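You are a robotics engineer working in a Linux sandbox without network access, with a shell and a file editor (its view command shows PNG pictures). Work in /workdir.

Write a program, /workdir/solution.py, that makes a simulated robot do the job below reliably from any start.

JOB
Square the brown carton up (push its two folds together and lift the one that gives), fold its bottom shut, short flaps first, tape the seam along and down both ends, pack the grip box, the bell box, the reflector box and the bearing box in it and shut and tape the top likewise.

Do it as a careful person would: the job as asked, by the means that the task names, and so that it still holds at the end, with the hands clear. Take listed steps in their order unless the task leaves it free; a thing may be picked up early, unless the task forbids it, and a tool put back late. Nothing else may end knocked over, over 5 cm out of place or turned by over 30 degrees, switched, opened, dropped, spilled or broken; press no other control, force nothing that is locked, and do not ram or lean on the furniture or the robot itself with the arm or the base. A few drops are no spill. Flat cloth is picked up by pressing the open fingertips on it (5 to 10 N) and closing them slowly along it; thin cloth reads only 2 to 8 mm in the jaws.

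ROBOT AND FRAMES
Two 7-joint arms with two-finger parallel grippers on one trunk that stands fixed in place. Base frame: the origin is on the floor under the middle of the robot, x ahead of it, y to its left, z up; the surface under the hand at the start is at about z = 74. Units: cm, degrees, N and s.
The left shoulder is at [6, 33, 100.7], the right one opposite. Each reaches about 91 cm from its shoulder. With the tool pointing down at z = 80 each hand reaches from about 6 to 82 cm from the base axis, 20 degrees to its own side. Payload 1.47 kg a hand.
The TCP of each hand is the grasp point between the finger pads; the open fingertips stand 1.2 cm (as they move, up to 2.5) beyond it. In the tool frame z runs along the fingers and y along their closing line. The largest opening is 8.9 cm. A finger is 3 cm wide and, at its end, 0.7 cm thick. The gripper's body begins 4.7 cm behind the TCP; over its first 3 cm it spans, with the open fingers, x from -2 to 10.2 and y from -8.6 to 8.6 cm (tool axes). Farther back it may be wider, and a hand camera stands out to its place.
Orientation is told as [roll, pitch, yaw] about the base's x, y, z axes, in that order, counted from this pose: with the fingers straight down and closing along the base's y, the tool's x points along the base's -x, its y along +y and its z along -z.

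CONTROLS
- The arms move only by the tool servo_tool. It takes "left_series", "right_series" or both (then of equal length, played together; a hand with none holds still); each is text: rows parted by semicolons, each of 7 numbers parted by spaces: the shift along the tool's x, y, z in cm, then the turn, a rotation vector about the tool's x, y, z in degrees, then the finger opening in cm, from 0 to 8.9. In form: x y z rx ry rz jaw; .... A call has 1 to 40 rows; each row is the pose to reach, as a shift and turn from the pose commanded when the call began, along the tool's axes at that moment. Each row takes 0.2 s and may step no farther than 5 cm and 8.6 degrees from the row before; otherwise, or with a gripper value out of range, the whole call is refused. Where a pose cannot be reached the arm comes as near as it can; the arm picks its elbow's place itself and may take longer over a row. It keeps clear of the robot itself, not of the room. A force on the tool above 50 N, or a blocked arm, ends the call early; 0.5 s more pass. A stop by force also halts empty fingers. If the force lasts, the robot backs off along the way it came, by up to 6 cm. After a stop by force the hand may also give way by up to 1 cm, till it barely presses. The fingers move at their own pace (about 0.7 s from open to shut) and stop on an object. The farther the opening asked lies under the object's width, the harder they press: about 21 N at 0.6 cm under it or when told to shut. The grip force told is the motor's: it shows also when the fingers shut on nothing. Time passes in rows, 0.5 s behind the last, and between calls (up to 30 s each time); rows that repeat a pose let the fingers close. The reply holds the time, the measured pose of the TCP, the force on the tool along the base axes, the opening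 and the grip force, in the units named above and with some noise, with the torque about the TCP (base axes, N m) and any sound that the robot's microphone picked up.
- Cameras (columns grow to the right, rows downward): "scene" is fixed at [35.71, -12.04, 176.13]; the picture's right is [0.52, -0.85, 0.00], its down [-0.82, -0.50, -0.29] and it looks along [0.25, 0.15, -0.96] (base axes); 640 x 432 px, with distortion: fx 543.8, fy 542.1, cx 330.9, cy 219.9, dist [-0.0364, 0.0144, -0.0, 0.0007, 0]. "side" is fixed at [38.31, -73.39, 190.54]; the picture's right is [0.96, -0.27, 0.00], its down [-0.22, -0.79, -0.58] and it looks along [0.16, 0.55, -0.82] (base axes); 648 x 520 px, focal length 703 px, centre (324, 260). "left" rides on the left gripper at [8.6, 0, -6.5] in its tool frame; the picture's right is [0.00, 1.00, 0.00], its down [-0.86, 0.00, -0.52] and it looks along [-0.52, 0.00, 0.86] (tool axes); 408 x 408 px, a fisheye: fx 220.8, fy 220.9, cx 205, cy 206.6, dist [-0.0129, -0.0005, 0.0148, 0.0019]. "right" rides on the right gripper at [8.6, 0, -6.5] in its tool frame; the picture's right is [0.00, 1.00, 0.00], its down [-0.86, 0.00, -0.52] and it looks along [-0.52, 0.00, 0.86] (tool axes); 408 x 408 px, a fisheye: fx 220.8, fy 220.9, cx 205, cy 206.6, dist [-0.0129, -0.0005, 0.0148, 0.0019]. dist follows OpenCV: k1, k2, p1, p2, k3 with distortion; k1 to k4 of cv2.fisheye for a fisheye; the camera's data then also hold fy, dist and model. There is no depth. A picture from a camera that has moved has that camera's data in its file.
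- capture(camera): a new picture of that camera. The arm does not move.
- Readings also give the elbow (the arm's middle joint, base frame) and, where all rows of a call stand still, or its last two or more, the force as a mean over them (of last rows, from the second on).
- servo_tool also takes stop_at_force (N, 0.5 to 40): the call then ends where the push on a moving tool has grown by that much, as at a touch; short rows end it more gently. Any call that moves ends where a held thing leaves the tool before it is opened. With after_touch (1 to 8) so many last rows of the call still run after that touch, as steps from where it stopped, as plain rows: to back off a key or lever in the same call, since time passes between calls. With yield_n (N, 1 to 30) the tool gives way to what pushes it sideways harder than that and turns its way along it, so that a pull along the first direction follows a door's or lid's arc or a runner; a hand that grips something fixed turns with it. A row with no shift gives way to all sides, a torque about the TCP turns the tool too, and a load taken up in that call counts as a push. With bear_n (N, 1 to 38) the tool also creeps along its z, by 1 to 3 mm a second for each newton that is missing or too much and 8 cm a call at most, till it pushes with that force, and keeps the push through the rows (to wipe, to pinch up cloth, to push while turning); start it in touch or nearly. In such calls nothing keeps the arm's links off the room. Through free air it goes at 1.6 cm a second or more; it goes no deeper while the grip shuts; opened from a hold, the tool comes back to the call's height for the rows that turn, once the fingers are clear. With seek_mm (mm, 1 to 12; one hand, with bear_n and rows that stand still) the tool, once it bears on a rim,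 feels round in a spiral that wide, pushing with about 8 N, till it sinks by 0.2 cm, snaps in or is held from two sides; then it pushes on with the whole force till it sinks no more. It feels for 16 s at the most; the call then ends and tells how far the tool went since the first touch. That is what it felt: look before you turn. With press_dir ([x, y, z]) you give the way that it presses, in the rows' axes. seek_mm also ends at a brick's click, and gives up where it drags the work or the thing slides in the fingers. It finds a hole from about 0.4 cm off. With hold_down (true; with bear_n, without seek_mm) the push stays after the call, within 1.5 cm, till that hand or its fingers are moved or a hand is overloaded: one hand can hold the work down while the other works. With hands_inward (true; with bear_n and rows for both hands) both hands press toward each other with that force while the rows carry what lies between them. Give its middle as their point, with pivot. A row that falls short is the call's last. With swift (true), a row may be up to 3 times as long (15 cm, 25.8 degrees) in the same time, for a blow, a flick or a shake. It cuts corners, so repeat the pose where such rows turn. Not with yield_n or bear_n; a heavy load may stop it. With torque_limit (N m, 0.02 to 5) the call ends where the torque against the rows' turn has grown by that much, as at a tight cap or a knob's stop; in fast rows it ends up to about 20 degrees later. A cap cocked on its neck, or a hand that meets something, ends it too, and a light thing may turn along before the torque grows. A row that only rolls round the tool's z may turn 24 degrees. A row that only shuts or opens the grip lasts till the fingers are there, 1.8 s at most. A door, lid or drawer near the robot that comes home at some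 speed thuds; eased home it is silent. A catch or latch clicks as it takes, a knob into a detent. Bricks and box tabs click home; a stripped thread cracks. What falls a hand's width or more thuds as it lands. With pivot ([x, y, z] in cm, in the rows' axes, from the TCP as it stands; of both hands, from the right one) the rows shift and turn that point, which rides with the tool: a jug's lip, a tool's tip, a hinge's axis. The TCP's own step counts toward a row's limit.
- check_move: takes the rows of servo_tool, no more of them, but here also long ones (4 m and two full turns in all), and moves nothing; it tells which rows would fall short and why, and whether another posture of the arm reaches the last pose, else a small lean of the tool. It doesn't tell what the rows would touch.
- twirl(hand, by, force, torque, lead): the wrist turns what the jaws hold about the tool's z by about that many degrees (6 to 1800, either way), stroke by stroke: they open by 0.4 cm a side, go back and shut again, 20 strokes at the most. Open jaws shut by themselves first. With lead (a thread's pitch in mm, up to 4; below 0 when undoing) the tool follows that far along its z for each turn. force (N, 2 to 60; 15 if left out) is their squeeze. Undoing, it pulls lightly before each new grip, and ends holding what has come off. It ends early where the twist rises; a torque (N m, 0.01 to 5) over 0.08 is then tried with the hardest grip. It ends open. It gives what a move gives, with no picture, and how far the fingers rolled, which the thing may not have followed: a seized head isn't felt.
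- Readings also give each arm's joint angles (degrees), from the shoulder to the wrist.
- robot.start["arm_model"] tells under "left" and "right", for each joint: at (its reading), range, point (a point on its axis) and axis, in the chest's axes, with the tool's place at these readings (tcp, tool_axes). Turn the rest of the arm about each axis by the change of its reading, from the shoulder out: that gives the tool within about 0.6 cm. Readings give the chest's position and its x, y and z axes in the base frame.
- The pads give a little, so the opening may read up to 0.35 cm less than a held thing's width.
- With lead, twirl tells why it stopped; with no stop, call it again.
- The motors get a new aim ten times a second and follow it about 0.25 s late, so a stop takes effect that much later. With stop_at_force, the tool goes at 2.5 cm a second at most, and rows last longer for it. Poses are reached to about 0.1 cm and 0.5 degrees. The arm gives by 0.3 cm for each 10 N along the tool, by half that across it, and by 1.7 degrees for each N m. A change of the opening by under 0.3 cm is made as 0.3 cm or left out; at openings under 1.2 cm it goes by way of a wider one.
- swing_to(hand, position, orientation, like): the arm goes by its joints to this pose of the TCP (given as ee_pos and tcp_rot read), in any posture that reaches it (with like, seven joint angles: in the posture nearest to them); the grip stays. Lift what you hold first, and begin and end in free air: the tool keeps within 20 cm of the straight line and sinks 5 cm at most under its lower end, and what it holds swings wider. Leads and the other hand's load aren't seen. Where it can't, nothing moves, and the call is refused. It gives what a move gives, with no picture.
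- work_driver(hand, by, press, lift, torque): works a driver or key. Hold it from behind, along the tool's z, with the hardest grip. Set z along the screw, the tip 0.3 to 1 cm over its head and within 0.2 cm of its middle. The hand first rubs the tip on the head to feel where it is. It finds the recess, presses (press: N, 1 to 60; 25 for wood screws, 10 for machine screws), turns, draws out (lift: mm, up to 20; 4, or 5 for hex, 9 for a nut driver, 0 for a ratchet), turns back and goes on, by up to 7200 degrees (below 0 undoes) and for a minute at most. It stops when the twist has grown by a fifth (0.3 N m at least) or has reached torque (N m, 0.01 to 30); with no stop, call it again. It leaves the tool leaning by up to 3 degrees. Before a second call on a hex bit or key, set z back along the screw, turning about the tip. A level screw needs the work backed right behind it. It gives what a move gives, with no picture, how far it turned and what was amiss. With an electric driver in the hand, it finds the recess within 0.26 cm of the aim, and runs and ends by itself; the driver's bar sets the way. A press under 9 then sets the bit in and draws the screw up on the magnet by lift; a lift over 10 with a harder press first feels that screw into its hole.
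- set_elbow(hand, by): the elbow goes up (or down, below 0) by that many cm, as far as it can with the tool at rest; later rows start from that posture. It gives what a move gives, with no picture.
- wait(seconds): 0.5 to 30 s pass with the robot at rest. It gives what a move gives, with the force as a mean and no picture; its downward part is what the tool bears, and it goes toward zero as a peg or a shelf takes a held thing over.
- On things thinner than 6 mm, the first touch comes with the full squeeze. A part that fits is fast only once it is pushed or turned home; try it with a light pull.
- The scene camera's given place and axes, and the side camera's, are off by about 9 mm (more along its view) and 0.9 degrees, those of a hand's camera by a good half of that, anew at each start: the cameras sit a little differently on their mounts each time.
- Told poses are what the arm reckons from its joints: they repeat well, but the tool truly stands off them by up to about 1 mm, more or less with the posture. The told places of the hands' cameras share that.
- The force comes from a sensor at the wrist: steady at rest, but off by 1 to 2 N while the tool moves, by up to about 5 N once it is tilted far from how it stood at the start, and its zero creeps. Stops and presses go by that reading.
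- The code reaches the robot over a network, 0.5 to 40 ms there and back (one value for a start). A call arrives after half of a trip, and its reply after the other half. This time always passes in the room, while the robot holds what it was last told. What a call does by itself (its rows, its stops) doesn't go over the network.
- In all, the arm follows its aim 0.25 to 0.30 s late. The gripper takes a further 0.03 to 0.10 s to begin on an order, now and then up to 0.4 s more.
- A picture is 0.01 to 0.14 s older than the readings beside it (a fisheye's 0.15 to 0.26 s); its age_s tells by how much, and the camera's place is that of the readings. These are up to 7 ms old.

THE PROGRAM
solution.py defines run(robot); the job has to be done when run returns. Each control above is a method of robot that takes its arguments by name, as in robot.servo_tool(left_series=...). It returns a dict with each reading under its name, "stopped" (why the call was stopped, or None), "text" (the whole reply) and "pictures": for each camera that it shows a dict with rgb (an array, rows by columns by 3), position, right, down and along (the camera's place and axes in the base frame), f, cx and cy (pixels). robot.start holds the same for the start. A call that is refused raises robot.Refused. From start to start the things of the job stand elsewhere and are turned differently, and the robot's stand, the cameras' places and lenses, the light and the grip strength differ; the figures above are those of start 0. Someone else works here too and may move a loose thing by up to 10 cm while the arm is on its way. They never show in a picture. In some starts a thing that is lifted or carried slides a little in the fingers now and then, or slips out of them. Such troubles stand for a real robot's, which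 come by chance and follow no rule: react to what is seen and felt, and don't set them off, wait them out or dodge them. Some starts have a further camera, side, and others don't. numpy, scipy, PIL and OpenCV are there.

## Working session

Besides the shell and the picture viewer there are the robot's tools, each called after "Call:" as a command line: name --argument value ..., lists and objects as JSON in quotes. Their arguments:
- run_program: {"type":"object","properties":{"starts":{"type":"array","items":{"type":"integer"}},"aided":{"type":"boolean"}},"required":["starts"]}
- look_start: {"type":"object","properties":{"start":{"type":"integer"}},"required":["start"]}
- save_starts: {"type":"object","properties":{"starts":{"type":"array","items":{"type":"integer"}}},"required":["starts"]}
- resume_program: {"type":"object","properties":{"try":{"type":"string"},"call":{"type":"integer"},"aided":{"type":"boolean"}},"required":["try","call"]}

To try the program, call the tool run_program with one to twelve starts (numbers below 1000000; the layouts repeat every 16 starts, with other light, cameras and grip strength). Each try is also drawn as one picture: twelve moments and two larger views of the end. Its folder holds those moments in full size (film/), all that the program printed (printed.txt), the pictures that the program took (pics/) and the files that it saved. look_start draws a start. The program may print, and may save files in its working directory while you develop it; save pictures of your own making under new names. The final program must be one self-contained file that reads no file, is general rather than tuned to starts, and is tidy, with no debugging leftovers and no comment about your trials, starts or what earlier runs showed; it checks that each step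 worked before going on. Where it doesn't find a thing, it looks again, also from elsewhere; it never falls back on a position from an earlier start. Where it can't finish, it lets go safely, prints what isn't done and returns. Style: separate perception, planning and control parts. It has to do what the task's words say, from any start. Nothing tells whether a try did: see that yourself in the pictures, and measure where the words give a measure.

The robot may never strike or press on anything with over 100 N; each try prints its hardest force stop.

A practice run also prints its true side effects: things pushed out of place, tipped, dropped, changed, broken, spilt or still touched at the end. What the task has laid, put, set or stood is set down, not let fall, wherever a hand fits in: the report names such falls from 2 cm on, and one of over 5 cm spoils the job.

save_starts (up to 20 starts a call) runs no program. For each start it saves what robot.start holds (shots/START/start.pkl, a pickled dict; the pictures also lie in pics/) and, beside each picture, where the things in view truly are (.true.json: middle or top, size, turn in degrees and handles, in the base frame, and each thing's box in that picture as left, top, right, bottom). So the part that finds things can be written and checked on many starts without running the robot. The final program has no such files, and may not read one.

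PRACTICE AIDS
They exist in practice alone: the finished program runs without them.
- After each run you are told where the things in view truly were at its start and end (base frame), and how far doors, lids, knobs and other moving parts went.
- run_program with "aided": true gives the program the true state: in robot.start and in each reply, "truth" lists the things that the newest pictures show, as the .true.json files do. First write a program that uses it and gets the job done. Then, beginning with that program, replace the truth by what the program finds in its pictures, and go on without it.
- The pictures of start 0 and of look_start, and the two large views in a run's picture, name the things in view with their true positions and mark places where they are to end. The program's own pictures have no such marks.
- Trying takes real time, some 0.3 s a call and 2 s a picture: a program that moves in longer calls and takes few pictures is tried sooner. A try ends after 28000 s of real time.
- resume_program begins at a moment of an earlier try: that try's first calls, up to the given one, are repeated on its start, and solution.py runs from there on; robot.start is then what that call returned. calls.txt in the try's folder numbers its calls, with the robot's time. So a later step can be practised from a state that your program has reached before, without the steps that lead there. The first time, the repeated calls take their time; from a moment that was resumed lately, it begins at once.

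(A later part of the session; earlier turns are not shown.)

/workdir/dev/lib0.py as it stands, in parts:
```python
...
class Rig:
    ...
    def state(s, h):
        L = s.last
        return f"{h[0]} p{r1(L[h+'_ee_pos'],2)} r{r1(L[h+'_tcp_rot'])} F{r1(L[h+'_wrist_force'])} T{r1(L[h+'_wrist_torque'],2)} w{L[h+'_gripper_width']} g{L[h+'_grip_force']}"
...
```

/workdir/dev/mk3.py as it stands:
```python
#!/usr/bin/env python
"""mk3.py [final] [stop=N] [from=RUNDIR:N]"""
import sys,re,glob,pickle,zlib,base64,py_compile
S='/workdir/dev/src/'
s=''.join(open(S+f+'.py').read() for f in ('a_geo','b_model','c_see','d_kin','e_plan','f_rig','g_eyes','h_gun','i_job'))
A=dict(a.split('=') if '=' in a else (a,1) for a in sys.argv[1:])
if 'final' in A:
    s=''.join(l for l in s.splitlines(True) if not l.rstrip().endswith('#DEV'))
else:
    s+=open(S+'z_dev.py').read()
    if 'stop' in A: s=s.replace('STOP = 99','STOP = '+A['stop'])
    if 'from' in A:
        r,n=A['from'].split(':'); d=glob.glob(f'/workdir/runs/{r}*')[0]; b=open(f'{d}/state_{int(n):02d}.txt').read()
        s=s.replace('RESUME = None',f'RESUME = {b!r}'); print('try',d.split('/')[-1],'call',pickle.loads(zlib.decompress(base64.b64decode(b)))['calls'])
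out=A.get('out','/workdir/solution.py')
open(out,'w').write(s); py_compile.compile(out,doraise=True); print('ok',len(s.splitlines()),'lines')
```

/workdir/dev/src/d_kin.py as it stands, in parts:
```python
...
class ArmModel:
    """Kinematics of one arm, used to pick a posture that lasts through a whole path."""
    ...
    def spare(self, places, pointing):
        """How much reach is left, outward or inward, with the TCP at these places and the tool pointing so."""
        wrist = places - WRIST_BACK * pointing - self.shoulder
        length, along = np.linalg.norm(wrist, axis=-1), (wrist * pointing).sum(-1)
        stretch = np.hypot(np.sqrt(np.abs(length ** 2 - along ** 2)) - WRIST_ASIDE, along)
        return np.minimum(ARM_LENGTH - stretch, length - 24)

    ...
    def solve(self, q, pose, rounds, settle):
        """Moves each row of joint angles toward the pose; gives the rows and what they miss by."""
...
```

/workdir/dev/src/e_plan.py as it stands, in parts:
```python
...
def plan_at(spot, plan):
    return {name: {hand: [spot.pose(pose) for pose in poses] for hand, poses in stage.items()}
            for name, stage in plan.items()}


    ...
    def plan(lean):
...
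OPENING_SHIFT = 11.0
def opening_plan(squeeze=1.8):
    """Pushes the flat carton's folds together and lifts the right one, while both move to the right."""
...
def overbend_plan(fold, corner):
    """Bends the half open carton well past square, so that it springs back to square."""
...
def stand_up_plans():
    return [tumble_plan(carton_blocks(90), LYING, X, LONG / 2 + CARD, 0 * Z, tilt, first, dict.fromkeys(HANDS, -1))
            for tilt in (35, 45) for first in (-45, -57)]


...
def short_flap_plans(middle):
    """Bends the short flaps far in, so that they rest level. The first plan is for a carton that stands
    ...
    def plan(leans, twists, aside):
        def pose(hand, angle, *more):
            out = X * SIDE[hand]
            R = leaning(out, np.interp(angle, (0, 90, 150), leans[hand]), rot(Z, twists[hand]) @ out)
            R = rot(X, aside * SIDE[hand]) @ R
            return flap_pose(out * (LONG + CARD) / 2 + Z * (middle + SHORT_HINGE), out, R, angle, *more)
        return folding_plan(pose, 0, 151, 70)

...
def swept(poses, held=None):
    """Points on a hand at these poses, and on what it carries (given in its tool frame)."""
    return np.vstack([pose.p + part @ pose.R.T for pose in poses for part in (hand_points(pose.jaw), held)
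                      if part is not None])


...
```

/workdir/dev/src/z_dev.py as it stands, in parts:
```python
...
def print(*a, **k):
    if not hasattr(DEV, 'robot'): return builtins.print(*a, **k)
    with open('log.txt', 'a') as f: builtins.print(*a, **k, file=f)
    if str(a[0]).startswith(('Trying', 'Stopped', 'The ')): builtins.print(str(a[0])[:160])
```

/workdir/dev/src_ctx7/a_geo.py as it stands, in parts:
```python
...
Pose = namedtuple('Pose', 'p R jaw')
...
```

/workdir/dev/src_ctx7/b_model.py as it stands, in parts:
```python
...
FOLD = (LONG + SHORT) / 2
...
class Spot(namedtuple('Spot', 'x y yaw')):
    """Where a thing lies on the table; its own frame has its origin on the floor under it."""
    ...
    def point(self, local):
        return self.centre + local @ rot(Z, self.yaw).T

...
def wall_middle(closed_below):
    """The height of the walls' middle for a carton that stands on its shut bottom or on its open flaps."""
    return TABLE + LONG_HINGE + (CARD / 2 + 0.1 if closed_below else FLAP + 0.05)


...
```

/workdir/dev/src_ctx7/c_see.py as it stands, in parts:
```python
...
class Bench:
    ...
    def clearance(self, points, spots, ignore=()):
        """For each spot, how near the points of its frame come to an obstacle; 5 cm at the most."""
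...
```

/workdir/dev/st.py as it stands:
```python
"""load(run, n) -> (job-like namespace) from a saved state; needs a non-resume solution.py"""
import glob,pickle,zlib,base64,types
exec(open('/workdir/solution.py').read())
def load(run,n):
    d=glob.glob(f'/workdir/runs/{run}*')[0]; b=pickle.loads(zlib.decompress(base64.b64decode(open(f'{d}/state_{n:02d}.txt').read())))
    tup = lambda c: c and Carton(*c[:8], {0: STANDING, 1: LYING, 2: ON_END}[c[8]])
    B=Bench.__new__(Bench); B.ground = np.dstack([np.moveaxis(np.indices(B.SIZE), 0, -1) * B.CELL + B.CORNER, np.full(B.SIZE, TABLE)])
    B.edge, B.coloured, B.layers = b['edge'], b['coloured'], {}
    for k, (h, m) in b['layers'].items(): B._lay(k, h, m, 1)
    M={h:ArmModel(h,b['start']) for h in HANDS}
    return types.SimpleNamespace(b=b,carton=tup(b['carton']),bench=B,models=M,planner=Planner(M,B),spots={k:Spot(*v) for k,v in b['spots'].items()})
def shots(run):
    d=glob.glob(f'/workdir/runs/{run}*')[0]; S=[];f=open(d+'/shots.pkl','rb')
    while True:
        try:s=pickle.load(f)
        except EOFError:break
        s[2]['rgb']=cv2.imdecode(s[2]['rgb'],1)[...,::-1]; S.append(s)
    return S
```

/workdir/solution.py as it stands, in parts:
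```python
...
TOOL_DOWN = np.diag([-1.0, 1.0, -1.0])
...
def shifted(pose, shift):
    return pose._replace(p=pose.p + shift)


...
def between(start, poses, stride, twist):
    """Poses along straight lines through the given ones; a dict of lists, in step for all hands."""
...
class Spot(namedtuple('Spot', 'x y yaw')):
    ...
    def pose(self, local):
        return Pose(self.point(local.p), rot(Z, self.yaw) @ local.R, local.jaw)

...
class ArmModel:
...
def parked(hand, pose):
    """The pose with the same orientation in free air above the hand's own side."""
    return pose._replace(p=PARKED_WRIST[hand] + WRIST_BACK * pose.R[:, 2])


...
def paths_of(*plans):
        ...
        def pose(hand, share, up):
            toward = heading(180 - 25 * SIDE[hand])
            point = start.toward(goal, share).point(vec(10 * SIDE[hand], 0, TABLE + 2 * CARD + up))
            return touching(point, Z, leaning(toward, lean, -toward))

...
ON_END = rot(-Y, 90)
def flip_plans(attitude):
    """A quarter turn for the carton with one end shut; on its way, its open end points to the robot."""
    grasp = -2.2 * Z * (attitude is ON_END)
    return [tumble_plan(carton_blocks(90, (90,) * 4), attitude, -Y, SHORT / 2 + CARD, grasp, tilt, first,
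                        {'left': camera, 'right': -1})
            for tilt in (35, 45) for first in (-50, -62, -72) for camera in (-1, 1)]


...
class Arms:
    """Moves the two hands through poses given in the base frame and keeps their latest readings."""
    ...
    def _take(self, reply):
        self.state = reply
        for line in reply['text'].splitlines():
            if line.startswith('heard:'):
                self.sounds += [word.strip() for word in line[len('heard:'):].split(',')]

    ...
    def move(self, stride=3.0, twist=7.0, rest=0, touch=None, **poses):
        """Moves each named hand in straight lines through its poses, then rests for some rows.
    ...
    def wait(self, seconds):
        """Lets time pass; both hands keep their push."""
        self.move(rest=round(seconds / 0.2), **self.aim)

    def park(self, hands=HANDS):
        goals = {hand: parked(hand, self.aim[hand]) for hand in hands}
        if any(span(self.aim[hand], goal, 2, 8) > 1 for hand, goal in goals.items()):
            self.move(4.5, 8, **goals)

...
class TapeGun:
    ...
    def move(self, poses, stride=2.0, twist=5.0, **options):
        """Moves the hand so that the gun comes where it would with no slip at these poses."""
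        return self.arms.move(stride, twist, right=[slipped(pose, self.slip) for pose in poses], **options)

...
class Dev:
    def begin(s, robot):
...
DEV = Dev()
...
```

View /tmp/m.png

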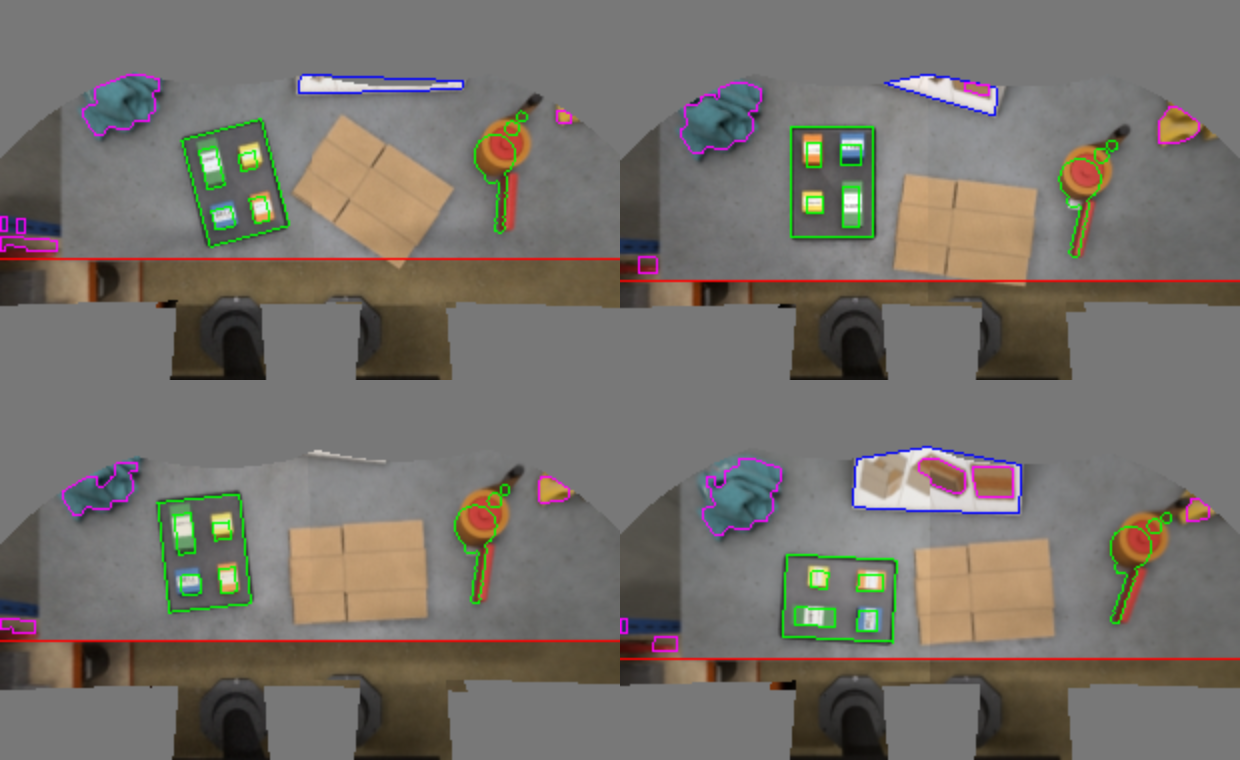

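```bash
cd /workdir; python dev/mk3.py; cat >> dev/st.py <<'E'
def audit(J,plan,name='',ignore=(),held=None):
    out=[]
    for k,st in plan.items():
        for h,ps in st.items():
            sp=min(J.models[h].spare(q.p,q.R[:,2]) for q in ps)
            if sp<2: out.append(f'{k}/{h[0]} spare {sp:.1f}')
            for L in J.bench.layers:
                if L in ignore: continue
                cl=J.bench.clearance(swept(ps,held),np.zeros((1,3)),[x for x in J.bench.layers if x!=L])[0]
                if cl<1.5: out.append(f'{k}/{h[0]} {L} {cl:.1f}')
    print(name,'; '.join(out))
E
python - <<'E'
exec(open('/workdir/dev/st.py').read())
for run,g in (('038_start23',Spot(57,-25.9,93.3)),('038_start28',Spot(53.2,-19.7,80.1))):
    J=load(run,1); print(run,'edge',J.bench.edge)
    audit(J,plan_at(g,opening_plan()),'open'); audit(J,plan_at(g,overbend_plan(FOLD-OPENING_SHIFT,30)),'over')
    tube=Spot(*g.point(X*(FOLD-OPENING_SHIFT-10))[:2],g.yaw)
    for p in stand_up_plans(): audit(J,plan_at(tube,p),'stand')
    for p in short_flap_plans(wall_middle(False))[:1]: audit(J,plan_at(tube,p),'short')
E
```

```text
ok 2253 lines
038_start23 edge 50.0
open near/l tray 0.8; near/l tray rim 0.8; down/l tray 0.5; down/l tray rim 0.5; push/l tray 0.7; push/l tray rim 0.7; give/l tray 0.7; give/l tray rim 0.7; raise/l tray 1.1; raise/l tray rim 1.1
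over raise/l spare 1.9
stand near/r tape gun 1.4; turn/r spare -0.8; lower/r spare -0.8; loose/r spare -2.2; away/r spare -3.9
stand near/l reflector box 1.4; turn/r spare 1.9; lower/r spare 1.9; loose/r spare 0.4; away/r spare -1.5
stand near/r tape gun 0.7; turn/l spare 1.2; turn/r spare -2.0; lower/l spare 1.2; lower/r spare -2.0; loose/r spare -3.2; away/r spare -5.3
stand near/r tape gun 0.5; turn/r spare 1.3; lower/r spare 1.3; loose/r spare 0.0; away/r spare -2.4
short fold/l spare 1.0; ease/l spare 1.0; away/l spare -1.1
038_start28 edge 44.5
open down/l tray 1.1; down/l tray rim 1.1; ease/r tape gun 1.5
over down/r tape gun 1.2
stand near/l grip box 1.0; near/r tape gun -0.2; squeeze/r tape gun -0.5; turn/r tape gun 0.5
stand near/r tape gun 0.0; squeeze/r tape gun -0.2; turn/r tape gun -0.2
stand turn/l spare 0.4; lower/l spare 0.4; loose/l spare 0.9; away/l spare 0.6
stand 
short 
```

```bash
cd /workdir/runs; grep -l "moved" */printed.txt */log.txt 2>/dev/null; grep -n "stop: .*reach\|POSTURE\|REFUSED" 038*/log.txt | cut -c1-420; grep -n -A22 "=== 7" 038_start25/log.txt | cut -c1-200 | head -40
```

```text
008_start0/printed.txt
009_start0/printed.txt
038_start25/log.txt:150:    stop: left hand out of reach, approached as far as the arm can: row 1 (row 1: joint 1, 7 at its end (1 is at the shoulder); short by 1.0 cm and 0.0 degrees) [[175.1, -111.9, -95.0, 121.7, -8.3, -87.0, -175.2], [-8.3, 22.7, -15.1, 134.4, 93.6, 80.6, -53.0]] clock: 660.7
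038_start25/log.txt:167:    stop: left hand out of reach, approached as far as the arm can: row 1 (row 1: joint 1, 7 at its end (1 is at the shoulder); short by 0.4 cm and 1.0 degrees) [[174.7, -111.7, -93.9, 122.3, -6.4, -86.7, -175.2], [-7.6, 21.2, -15.3, 134.1, 92.1, 78.8, -49.4]] clock: 661.5
038_start25/log.txt:184:    stop: left hand out of reach, approached as far as the arm can: row 1 (row 1: joint 1, 7 at its end (1 is at the shoulder); short by 1.2 cm and 3.0 degrees) [[174.8, -111.5, -93.3, 122.4, -5.8, -87.4, -175.2], [-6.7, 19.9, -15.3, 134.1, 91.1, 77.0, -45.6]] clock: 662.2
038_start25/log.txt:203:    stop: left hand out of reach, approached as far as the arm can: row 5 (row 5: joint 1, 6 at its end (1 is at the shoulder); short by 1.4 cm and 0.0 degrees) [[175.2, -97.5, -91.7, 129.0, 6.7, -92.5, -168.5], [-8.2, 18.8, -16.3, 135.0, 88.1, 79.3, -45.0]] clock: 668.4
038_start26/log.txt:45:    POSTURE left (array([  3., -32.,   0., 133.,  68.,  49.,  45.]), array([  9.,  18.,  17., 114.,  73.,  64., 105.]), np.float64(0.0), 8, np.float64(7.49589123863393))
134:=== 7 turn the carton over: call 248 clock 586.3 cpu 31
135-  costs [ 3.6  3.5  0.9  0.8  0.8  0.6 10.8 10.9  1.6  1.7  1.1  1.2] chose 3 0.9
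136-  confirm [-0.  -0.1  0.3] 0.84 132
137-    squeeze [-2.9  8.2  1.5] [ 2.9 -8.1  0. ]
138-    turned [-2.9 10.8 -1. ] [  3.2 -10.   -0.8]
139-  carton
140-     [ 53.7 -18.5 193.4  91.4  82.1  84. ] 0.70 172
141-     [ 52.  -18.4 195.7  92.7  88.2  91.8] 0.45 105
142-     TRUE [58.0, -17.4, 84.6] 105.0 bbf=90 btf=-0 bw=92 fbf=90 ftf=0 lbf=90 ltf=0 lw=88 rbf=90 rtf=0 rw=88
143-  carton
144-     [ 53.9 -18.7 194.9  90.4  82.1  84. ] 0.83 165
145-     [ 52.3 -19.  189.2  86.7  92.5  84. ] 0.57 122
146-     TRUE [58.0, -17.4, 84.6] 105.0 bbf=90 btf=-0 bw=92 fbf=90 ftf=0 lbf=90 ltf=0 lw=88 rbf=90 rtf=0 rw=88
147-  costs [11.6  2.6 22.3  0.6 24.7  0.6  7.4  6.8  1.9  1.3  1.6  1.2] chose 11 1.6
148-  confirm [-0.2  0.5 -0.5] 0.64 62
149-    squeeze [-4.   8.6  0.5] [ 2.7 -7.9  1.9]
150-    stop: left hand out of reach, approached as far as the arm can: row 1 (row 1: joint 1, 7 at its end (1 is at the shoulder); short by 1.0 cm and 0.0 degrees) [[175.1, -111.9, -95.0, 121.7, -8.3
151-left_ee_pos: [48.89, -9.78, 84.59]
152-left_tcp_rot: [-77.3, 12.7, 61.7]
153-left_wrist_force: [-1.7, 8.8, 0.7]
154-left_wrist_torque: [-0.14, 0.02, 0.12]
155-left_gripper_width: 4.99
156-left_grip_force: 0.4
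```

```bash
cd /workdir/runs; grep -n "slip\|laid\|find tape\|Trying\|cover\|=== 15\|=== 6\|held thing" 038_start24/log.txt | cut -c1-200; grep -h "slip \|cover" 038_start2[0256]/log.txt | cut -c1-150
```

```text
39:    stop: stopped in row 11 (right hand): the held thing left the tool; the commanded pose is now the measured one
79:=== 6 tape the bottom: call 156 clock 374.4 cpu 29
80:  find tape gun [ 55.6 -47.  -12.6] 0.97 125 TRUE [55.4, -46.9, 76.9] -13.0 tilt 0
86:  slip [-0.17  0.    0.49  3.64] TRUE handle [-0.04  0.07  3.16] centre [9.31 1.72 2.69] pitch 2.8
88:  slip [-0.25  0.    0.73  4.69] TRUE handle [-0.04  0.06  3.2 ] centre [9.33 1.77 2.62] pitch 3.6
109:    stop: stopped in row 4 (left hand): the held thing left the tool; the commanded pose is now the measured one
127:    stop: stopped in row 4 (left hand): the held thing left the tool; the commanded pose is now the measured one
128:  slip [-0.17 -0.    0.67  4.87] TRUE handle [0.02 0.07 3.21] centre [9.38 1.64 2.66] pitch 3.4
129:  laid [1.7 0.6 1.2]
134:  cover 1.0
256:=== 15 tape the top: call 490 clock 1053.4 cpu 55
257:  find tape gun [ 55.6 -47.  -12.7] 0.95 122 TRUE [55.4, -46.9, 76.9] -13.0 tilt 0
263:    stop: stopped in row 14 (right hand): the held thing left the tool; the commanded pose is now the measured one
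264:Trying to tape the top: the tape gun has slipped out of the hand.
269:  find tape gun [ 64.5 -33.6 -57.8] 0.93 115 TRUE [64.5, -33.5, 76.9] -59.0 tilt 0
275:  slip [-0.15  0.    0.44  1.29] TRUE handle [-0.13  0.01  2.8 ] centre [9.23 1.76 2.98] pitch -1.1
277:  slip [-0.25  0.    0.53  1.33] TRUE handle [-0.15  0.04  2.86] centre [9.26 1.79 2.89] pitch -0.2
296:    stop: stopped in row 4 (left hand): the held thing left the tool; the commanded pose is now the measured one
312:    stop: stopped in row 4 (left hand): the held thing left the tool; the commanded pose is now the measured one
313:  slip [0.01 0.   0.85 6.06] TRUE handle [0.25 0.05 3.37] centre [9.64 1.73 2.61] pitch 4.6
314:  laid [ 1.6 -0.4  2.1]
319:  cover 1.0
  slip [-0.15  0.    0.1  -0.05] TRUE handle [-0.13  0.01  2.75] centre [9.18 1.72 2.9 ] pitch -0.9
  slip [ 0.03  0.   -0.25 -1.24] TRUE handle [-0.18  0.01  2.71] centre [9.23 1.78 2.89] pitch -1.1
  slip [-0.02 -0.    0.01 -0.55] TRUE handle [-0.1   0.12  2.75] centre [9.29 1.75 2.94] pitch -1.1
  cover 1.0
  slip [-0.17  0.    0.09  0.06] TRUE handle [-0.15  0.09  2.74] centre [9.16 1.78 2.9 ] pitch -1.0
  slip [-0.    0.   -0.29 -1.16] TRUE handle [-0.19  0.02  2.82] centre [9.1  1.73 2.91] pitch -0.6
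  slip [-0.1  -0.    0.03 -0.39] TRUE handle [-0.13  0.1   2.84] centre [9.25 1.71 3.02] pitch -1.1
  cover 1.0
  slip [-0.29  0.    0.2   0.09] TRUE handle [-0.31 -0.02  2.82] centre [8.99 1.66 2.98] pitch -1.0
  slip [-0.34  0.    0.33  0.41] TRUE handle [-0.33  0.01  2.86] centre [9.07 1.69 2.96] pitch -0.6
  slip [-0.28 -0.    0.49  1.98] TRUE handle [-0.21 -0.    3.01] centre [9.09 1.67 2.92] pitch 0.6
  cover 1.0
  slip [-0.32 -0.    0.24  0.23] TRUE handle [-0.32  0.02  2.86] centre [8.98 1.7  3.02] pitch -1.0
  slip [-0.05  0.    0.33  1.65] TRUE handle [-0.03 -0.02  3.09] centre [9.36 1.72 2.88] pitch 1.3
  slip [-0.1  -0.    0.69  3.74] TRUE handle [-0.02  0.02  3.23] centre [9.35 1.67 2.84] pitch 2.4
  cover 1.0
  slip [-0.16 -0.    0.04 -0.02] TRUE handle [0.05 0.06 2.78] centre [9.44 1.83 2.93] pitch -0.9
  slip [-0.1  -0.   -0.02 -0.15] TRUE handle [0.03 0.06 2.85] centre [9.33 1.78 2.9 ] pitch -0.3
  slip [-0.05 -0.   -0.   -0.16] TRUE handle [0.09 0.07 2.82] centre [9.52 1.75 2.94] pitch -0.7
  cover 1.0
  slip [-0.1  -0.    0.04  0.25] TRUE handle [0.08 0.04 2.84] centre [9.51 1.74 2.88] pitch -0.2
  slip [-0.12 -0.    0.27  0.92] TRUE handle [0.05 0.05 2.87] centre [9.43 1.7  2.87] pitch -0.0
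  slip [-0.08 -0.    0.22  1.36] TRUE handle [0.12 0.1  2.95] centre [9.56 1.73 2.9 ] pitch 0.3
  cover 1.0
  slip [-0.13  0.    0.18  1.01] TRUE handle [0.07 0.05 2.94] centre [9.45 1.7  3.  ] pitch -0.4
  slip [-0.06  0.    0.27  1.39] TRUE handle [0.05 0.05 2.98] centre [9.44 1.77 2.95] pitch 0.1
  slip [-0.12 -0.    0.31  1.82] TRUE handle [0.18 0.06 3.05] centre [9.55 1.69 3.  ] pitch 0.3
  cover 1.0
  slip [-0.19  0.    0.29  1.53] TRUE handle [0.08 0.06 2.97] centre [9.4  1.7  2.96] pitch 0.1
  slip [-0.01  0.    0.05  0.99] TRUE handle [0.04 0.04 3.04] centre [9.41 1.7  2.93] pitch 0.7
  slip [-0.2  -0.    0.46  2.61] TRUE handle [0.1  0.12 3.08] centre [9.5  1.72 2.95] pitch 0.8
  cover 1.0
```

```bash
cd /workdir; python dev/mk3.py; cat >> solution.py <<'E'
def run(robot):
    DEV.begin(robot); arms=Arms(robot); log=[]
    spot=Spot(54,-17,197); P=flip_plans(ON_END)
    def note(tag,pose): log.append((tag,pose[:],arms.pose('left')[:],arms.state['left_joint angles'],arms.state['left_elbow']))
    for opt,like,single in ((11,[58,-38,-38,136,26,-2,-126],1),(11,[-11,-10,-5,116,-93,-44,4],1),(11,[-11,-10,-5,116,-93,-44,4],0),(3,[-11,-10,-5,116,-93,-44,4],1),(2,[0,-32,0,131,83,42,12],1),(10,[0,-32,0,131,83,42,12],1)):
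        path=[shifted(p,2*Z) for p in paths_of(plan_at(spot,P[opt]))['left']]
        arms.park(); first=parked('left',path[0])
        ang=Rotation.from_matrix(first.R @ TOOL_DOWN.T).as_euler('xyz', degrees=True)
        arms._take(robot.swing_to(hand='left',position=first.p.round(3).tolist(),orientation=ang.round(3).tolist(),like=like)); arms.aim['left']=first._replace(jaw=5)
        tag=(opt,like[0],single); note(tag,first)
        rows=between(arms.aim,{'left':path},4.5,8)['left']
        try:
            if single:
                for r in rows: arms.move(5,8.5,left=r); note(tag,r)
            else:
                arms.move(5,8.5,left=rows); note(tag,rows[-1]); arms.wait(5); note(tag,rows[-1])
        except Failed as e: builtins.print(tag,e)
    pickle.dump((log,DEV.start),open('joints.pkl','wb'))
E
```

```text
ok 2253 lines
```

Call:
run_program --starts '[9]' --aided true

```text
start 9: the program ran to its end; ended at 158 s after 151 calls; force stops 0; side effects: none; picture: runs/043_start9/film.png
truly, at the start (base frame, cm): brown carton middle [60.1, -15.5, 74.2], turned -82.0 degrees; grip box middle [62.9, 14.9, 75.9], turned -95.0 degrees; brown carton inside top [55.9, -16.1, 81.3], turned -82.0 degrees; bell box middle [49.9, 16.0, 76.4], turned -95.0 degrees; reflector box middle [49.1, 6.8, 75.7], turned -95.0 degrees; bearing box middle [61.6, 5.7, 75.9], turned -95.0 degrees; brown carton front bottom flap middle [51.8, -16.7, 74.2], turned to 0.0 degrees (shut 90.0, open 0.0); brown carton left bottom flap middle [51.8, -13.7, 74.8], turned to 0.0 degrees (shut 90.0, open 0.0); brown carton back bottom flap middle [53.8, -30.6, 75.1], turned to 0.0 degrees (shut 90.0, open 0.0); brown carton left wall middle [59.7, -12.6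, 74.8], turned to 2.0 degrees (shut 90.0, open 0.0); brown carton back wall middle [62.1, -29.4, 75.1], turned to 178.0 degrees (shut 90.0, open 0.0); brown carton left top flap middle [67.6, -11.4, 74.8], turned to 0.0 degrees (shut 90.0, open 0.0); brown carton front top flap middle [68.4, -14.4, 74.2], turned to 0.0 degrees (shut 90.0, open 0.0); brown carton back top flap middle [70.4, -28.2, 75.1], turned to 0.0 degrees (shut 90.0, open 0.0); black spares tray middle [57.0, 10.9, 74.7], turned -95.0 degrees; red tape gun middle [62.6, -54.9, 76.9], turned 26.0 degrees
truly, at the end (base frame, cm): brown carton middle [60.1, -15.5, 74.2], turned -82.0 degrees; grip box middle [62.9, 14.9, 75.9], turned -95.0 degrees; brown carton inside top [55.9, -16.1, 81.3], turned -82.0 degrees; bell box middle [49.9, 16.0, 76.4], turned -95.0 degrees; reflector box middle [49.1, 6.8, 75.7], turned -95.0 degrees; bearing box middle [61.6, 5.7, 75.9], turned -95.0 degrees; brown carton left bottom flap middle [51.8, -13.7, 74.8], turned to 0.0 degrees (shut 90.0, open 0.0); brown carton front bottom flap middle [51.8, -16.7, 74.2], turned to 0.0 degrees (shut 90.0, open 0.0); brown carton left wall middle [59.7, -12.6, 74.8], turned to 2.0 degrees (shut 90.0, open 0.0); black spares tray middle [57.0, 10.9, 74.7], turned -95.0 degrees; brown carton left top flap middle [67.6, -11.4, 74.8], turned to 0.0 degrees (shut 90.0, open 0.0); brown carton front top flap middle [68.4, -14.4, 74.2], turned to 0.0 degrees (shut 90.0, open 0.0); brown carton back bottom flap middle [53.8, -30.6, 75.1], turned to 0.0 degrees (shut 90.0, open 0.0); brown carton back wall middle [62.1, -29.4, 75.1], turned to 178.0 degrees (shut 90.0, open 0.0); brown carton back top flap middle [70.4, -28.2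, 75.1], turned to 0.0 degrees (shut 90.0, open 0.0); red tape gun middle [62.6, -54.9, 76.9], turned 26.0 degrees
truly, parts that move: brown carton front bottom flap turns from 90 (shut) to 0 (open) degrees: 0 at the start, 0 to 0 on the way, 0 at the end; brown carton left bottom flap turns from 90 (shut) to 0 (open) degrees: 0 at the start, 0 to 0 on the way, 0 at the end; brown carton back bottom flap turns from 90 (shut) to 0 (open) degrees: 0 at the start, 0 to 0 on the way, 0 at the end; brown carton left wall turns from 90 (shut) to 0 (open) degrees: 2 at the start, 2 to 2 on the way, 2 at the end; brown carton back wall turns from 90 (shut) to 0 (open) degrees: 178 at the start, 178 to 178 on the way, 178 at the end; brown carton left top flap turns from 90 (shut) to 0 (open) degrees: 0 at the start, 0 to 0 on the way, 0 at the end; brown carton front top flap turns from 90 (shut) to 0 (open) degrees: 0 at the start, 0 to 0 on the way, 0 at the end; brown carton back top flap turns from 90 (shut) to 0 (open) degrees: 0 at the start, 0 to 0 on the way, 0 at the end
(2, 0, 1) left hand out of reach, approached as far as the arm can: row 1 (row 1: the arm would meet the robot's body; short by 1.6 cm and 0.0 degrees)
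(10, 0, 1) left hand out of reach, approached as far as the arm can: row 1 (row 1: the arm would meet the robot's body; short by 2.6 cm and 0.0 degrees)
```

```bash
cd /workdir; python - <<'E'
exec(open('/workdir/dev/st.py').read())
log,st=pickle.load(open('runs/043_start9/joints.pkl','rb'))
M=ArmModel('left',st)
last=None;k=0
for i,(tag,cmd,act,q,el) in enumerate(log):
    if tag!=last: print(tag); k=0; qm=np.radians([q]); q0=qm.copy()
    last=tag
    qm,_=M.solve(qm,Pose(*cmd),7,0.1); q0,_=M.solve(q0,Pose(*cmd),7,0.0)
    if k%3==0 or i+1==len(log) or log[i+1][0]!=tag: print(k,np.round(q).astype(int),np.round(el).astype(int),' | ',np.degrees(qm[0]).round().astype(int),np.degrees(q0[0]).round().astype(int))
    k+=1
E
```

```text
(11, 58, 1)
0 [  57  -38  -38  136   25   -2 -124] [  1  47 126]  |  [  57  -38  -38  136   27   -2 -126] [  57  -38  -38  137   25   -2 -124]
3 [  71  -33  -41  149   25  -25 -119] [  5  46 128]  |  [  74  -34  -42  149   27  -26 -122] [  73  -33  -42  149   27  -26 -121]
6 [ 98 -14 -59 153  18 -47 -99] [ 11  37 130]  |  [ 80 -10 -44 154  11 -46 -90] [ 101  -15  -62  153   19  -47 -101]
9 [102  25 -58 149  14 -55 -60] [  7  17 126]  |  [ 66  16 -17 147  22 -59 -79] [107  29 -64 149  11 -54 -55]
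12 [ 94  47 -44 141  21 -62 -48] [  8   9 118]  |  [ 57  36  -3 138  25 -72 -78] [ 99  50 -49 141  20 -61 -43]
15 [ 94  53 -43 134  25 -59 -47] [  8   7 115]  |  [ 53  43   3 130  27 -72 -83] [ 97  56 -47 134  23 -58 -43]
18 [ 89  38 -41 138  11 -49 -42] [ 10  12 121]  |  [ 45  32  10 135  25 -56 -77] [ 92  40 -46 138   9 -49 -37]
21 [ 77  26 -35 138  -5 -38 -32] [ 13  17 125]  |  [ 37  23  14 137  19 -40 -65] [ 81  28 -40 138  -8 -38 -28]
24 [ 54  20 -19 133 -32 -27 -10] [ 16  22 126]  |  [ 22  20  21 136  -2 -25 -44] [ 57  21 -24 132 -35 -28  -6]
27 [ 14  26  15 116 -87 -19  41] [ 23  28 125]  |  [ -7  28  44 130 -29 -12 -21] [ 22  26   6 116 -86 -22  42]
30 [  22   36    2   98 -111  -36   77] [ 26  25 121]  |  [-24  45  61 124 -32   3 -22] [  23   36    1   98 -110  -36   76]
33 [  23   49   -2   83 -114  -51   90] [ 30  23 116]  |  [-28  58  67 118 -23  14 -30] [  23   49   -2   83 -113  -51   90]
36 [  20   43   -2   90 -114  -52   88] [ 28  25 119]  |  [-36  54  71 124 -16  16 -35] [  20   43   -2   90 -114  -52   88]
38 [  22   36   -5   89 -118  -57   96] [ 26  26 121]  |  [-44  47  81 124  -9  23 -35] [  22   36   -5   89 -118  -57   96]
(11, -11, 1)
0 [ -7 -11  -8 116 -94 -43   4] [  6  34 130]  |  [ -8 -11  -7 116 -93 -43   4] [ -7 -11  -8 116 -94 -43   4]
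3 [ -6 -17   7 143 -55 -36 -33] [  3  32 130]  |  [ -3 -17   4 143 -54 -36 -34] [ -2 -17   3 143 -54 -35 -35]
6 [-10  -9  38 154  -4 -45 -70] [  6  30 130]  |  [  1  -8  29 154  -1 -45 -73] [ -6  -8  35 154  -3 -45 -71]
9 [   7   22   48  145   27  -67 -101] [ 20  27 126]  |  [ 23  18  29 146  26 -64 -93] [   6   23   49  145   28  -67 -102]
12 [  18   46   40  135   23  -82 -106] [ 28  22 118]  |  [ 36  39  20 136  25 -76 -91] [  18   46   40  135   23  -82 -106]
15 [  22   53   38  127   22  -81 -108] [ 29  20 115]  |  [ 41  45  16 129  26 -75 -91] [  22   53   38  127   23  -81 -108]
18 [  14   43   47  132   30  -66 -102] [ 27  24 120]  |  [ 38  33  18 134  27 -58 -82] [  13   43   48  132   30  -66 -102]
21 [  4  36  55 133  36 -48 -97] [ 25  27 123]  |  [ 33  24  19 136  21 -40 -69] [  4  36  55 133  36 -48 -97]
24 [ -4  31  59 132  40 -29 -92] [ 24  30 124]  |  [ 19  20  24 136   1 -25 -47] [ -5  32  61 131  41 -30 -93]
27 [-10  30  60 128  42 -12 -88] [ 24  32 125]  |  [ -8  28  45 130 -25 -12 -25] [-10  30  61 127  46 -12 -91]
30 [-11  32  56 122  47   5 -85] [ 24  32 124]  |  [-24  44  61 124 -28   2 -25] [-11  31  55 122  47   5 -86]
33 [-11  37  50 116  45  20 -79] [ 27  33 122]  |  [-28  57  66 118 -19  14 -32] [-10  37  50 116  46  20 -79]
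36 [-18  31  55 121  47  23 -80] [ 24  34 124]  |  [-36  53  71 124 -13  16 -37] [-18  30  54 121  48  24 -81]
38 [-25  19  58 121  49  33 -75] [ 19  34 127]  |  [-44  46  81 124  -6  23 -37] [-24  19  57 121  50  34 -76]
(11, -11, 0)
0 [-11 -11  -4 116 -93 -43   3] [  6  33 131]  |  [-11 -11  -4 116 -93 -43   4] [-11 -11  -4 116 -93 -43   4]
2 [-24  19  57 121  50  34 -76] [ 19  34 127]  |  [   4   38   22   86 -136  -49  107] [   2   38   24   86 -139  -48  108]
(3, -11, 1)
0 [-15  -9   1 114 -99 -54  16] [  7  33 130]  |  [-15  -9   0 114 -98 -53  16] [-15  -9   1 114 -98 -54  16]
3 [ -9 -12   8 138 -72 -43 -12] [  5  32 130]  |  [ -5 -12   5 138 -72 -43 -13] [ -8 -12   8 138 -72 -43 -12]
6 [ -3  -3  26 151 -26 -45 -52] [  9  31 130]  |  [  6  -3  18 152 -25 -45 -53] [ -3  -3  26 152 -25 -46 -52]
9 [ 14  22  32 146   7 -60 -80] [ 20  27 126]  |  [ 25  20  20 146   5 -59 -75] [ 12  23  35 146   8 -60 -82]
12 [ 19  44  28 138   4 -73 -87] [ 28  23 118]  |  [ 32  41  14 138   3 -73 -76] [ 17  45  30 138   4 -73 -88]
15 [ 19  41  31 135   7 -65 -84] [ 27  23 120]  |  [ 33  37  14 136   5 -64 -71] [ 17  42  33 135   7 -65 -85]
18 [ 10  34  37 138   4 -50 -71] [ 25  26 123]  |  [ 27  29  16 138  -4 -50 -55] [  7  35  40 138   5 -50 -73]
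21 [ -3  32  45 137  -5 -36 -56] [ 25  30 124]  |  [ 18  26  19 136 -22 -38 -32] [ -5  33  48 137  -3 -36 -59]
24 [-18  38  56 134 -14 -23 -45] [ 27  35 122]  |  [  4  30  25 128 -50 -30  -2] [-19  39  59 134 -10 -22 -50]
27 [-28  50  65 130 -17 -10 -42] [ 29  40 118]  |  [ -5  40  31 112 -92 -26  43] [-27  50  66 130 -12 -10 -46]
30 [-32  62  69 124 -15   2 -40] [ 31  43 113]  |  [   7   47   16   97 -103  -42   70] [-31  61  69 125 -10   2 -44]
33 [-32  69  69 120  -9   9 -44] [ 32  44 109]  |  [  12   55    9   88 -104  -51   79] [-32  69  69 120  -8   8 -44]
36 [-44  62  78 127  -8  14 -40] [ 29  48 113]  |  [  11   43    6   96 -105  -56   82] [-44  62  78 127  -6  14 -41]
37 [-47  60  82 128  -6  17 -38] [ 27  48 115]  |  [  11   39    5   96 -107  -58   87] [-47  59  82 128  -5  17 -39]
(2, 0, 1)
0 [ -4 -30   7 131  82  39  26] [ -4  32 129]  |  [ -3 -30   6 131  82  38  25] [ -4 -30   7 131  82  39  25]
3 [  2 -28  18 139 108  26   5] [ -3  32 129]  |  [  8 -27  14 139 108  23   4] [  3 -28  18 139 108  26   5]
6 [ -4 -19  37 138 147  23 -27] [  1  30 130]  |  [  9 -16  24 138 150  21 -34] [ -3 -18  36 138 147  23 -28]
9 [-52 -14  94 135 175  31 -48] [  5  24 129]  |  [ 16   1  26 136 175  31 -69] [-13   2  55 136 175  31 -70]
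11 [-60 -43 105 137 175  43 -21] [  0  12 121]  |  [ 23  12  19 137 175  42 -72] [ -6  16  49 137 175  43 -82]
(10, 0, 1)
0 [ -2 -27   8 128  88  25  13] [ -3  32 129]  |  [ -1 -27   7 128  88  25  13] [ -3 -27   7 128  88  26  13]
3 [ -1 -27  21 135 124  16 -15] [ -3  31 129]  |  [  6 -26  16 134 124  13 -18] [  0 -27  20 135 123  15 -15]
6 [-18 -26  48 137 162  19 -42] [ -2  26 129]  |  [ -3 -21  34 136 170  17 -56] [-15 -25  45 137 163  18 -44]
9 [-44 -49  86 136 176  25 -24] [ -6  14 120]  |  [-34 -18  77 138 175  29 -71] [-43 -41  85 136 175  25 -36]
11 [-47 -75  97 132 175  26   4] [-10   9 108]  |  [-49 -57  98 133 175  27 -24] [-48 -68  97 132 175  26  -6]
```

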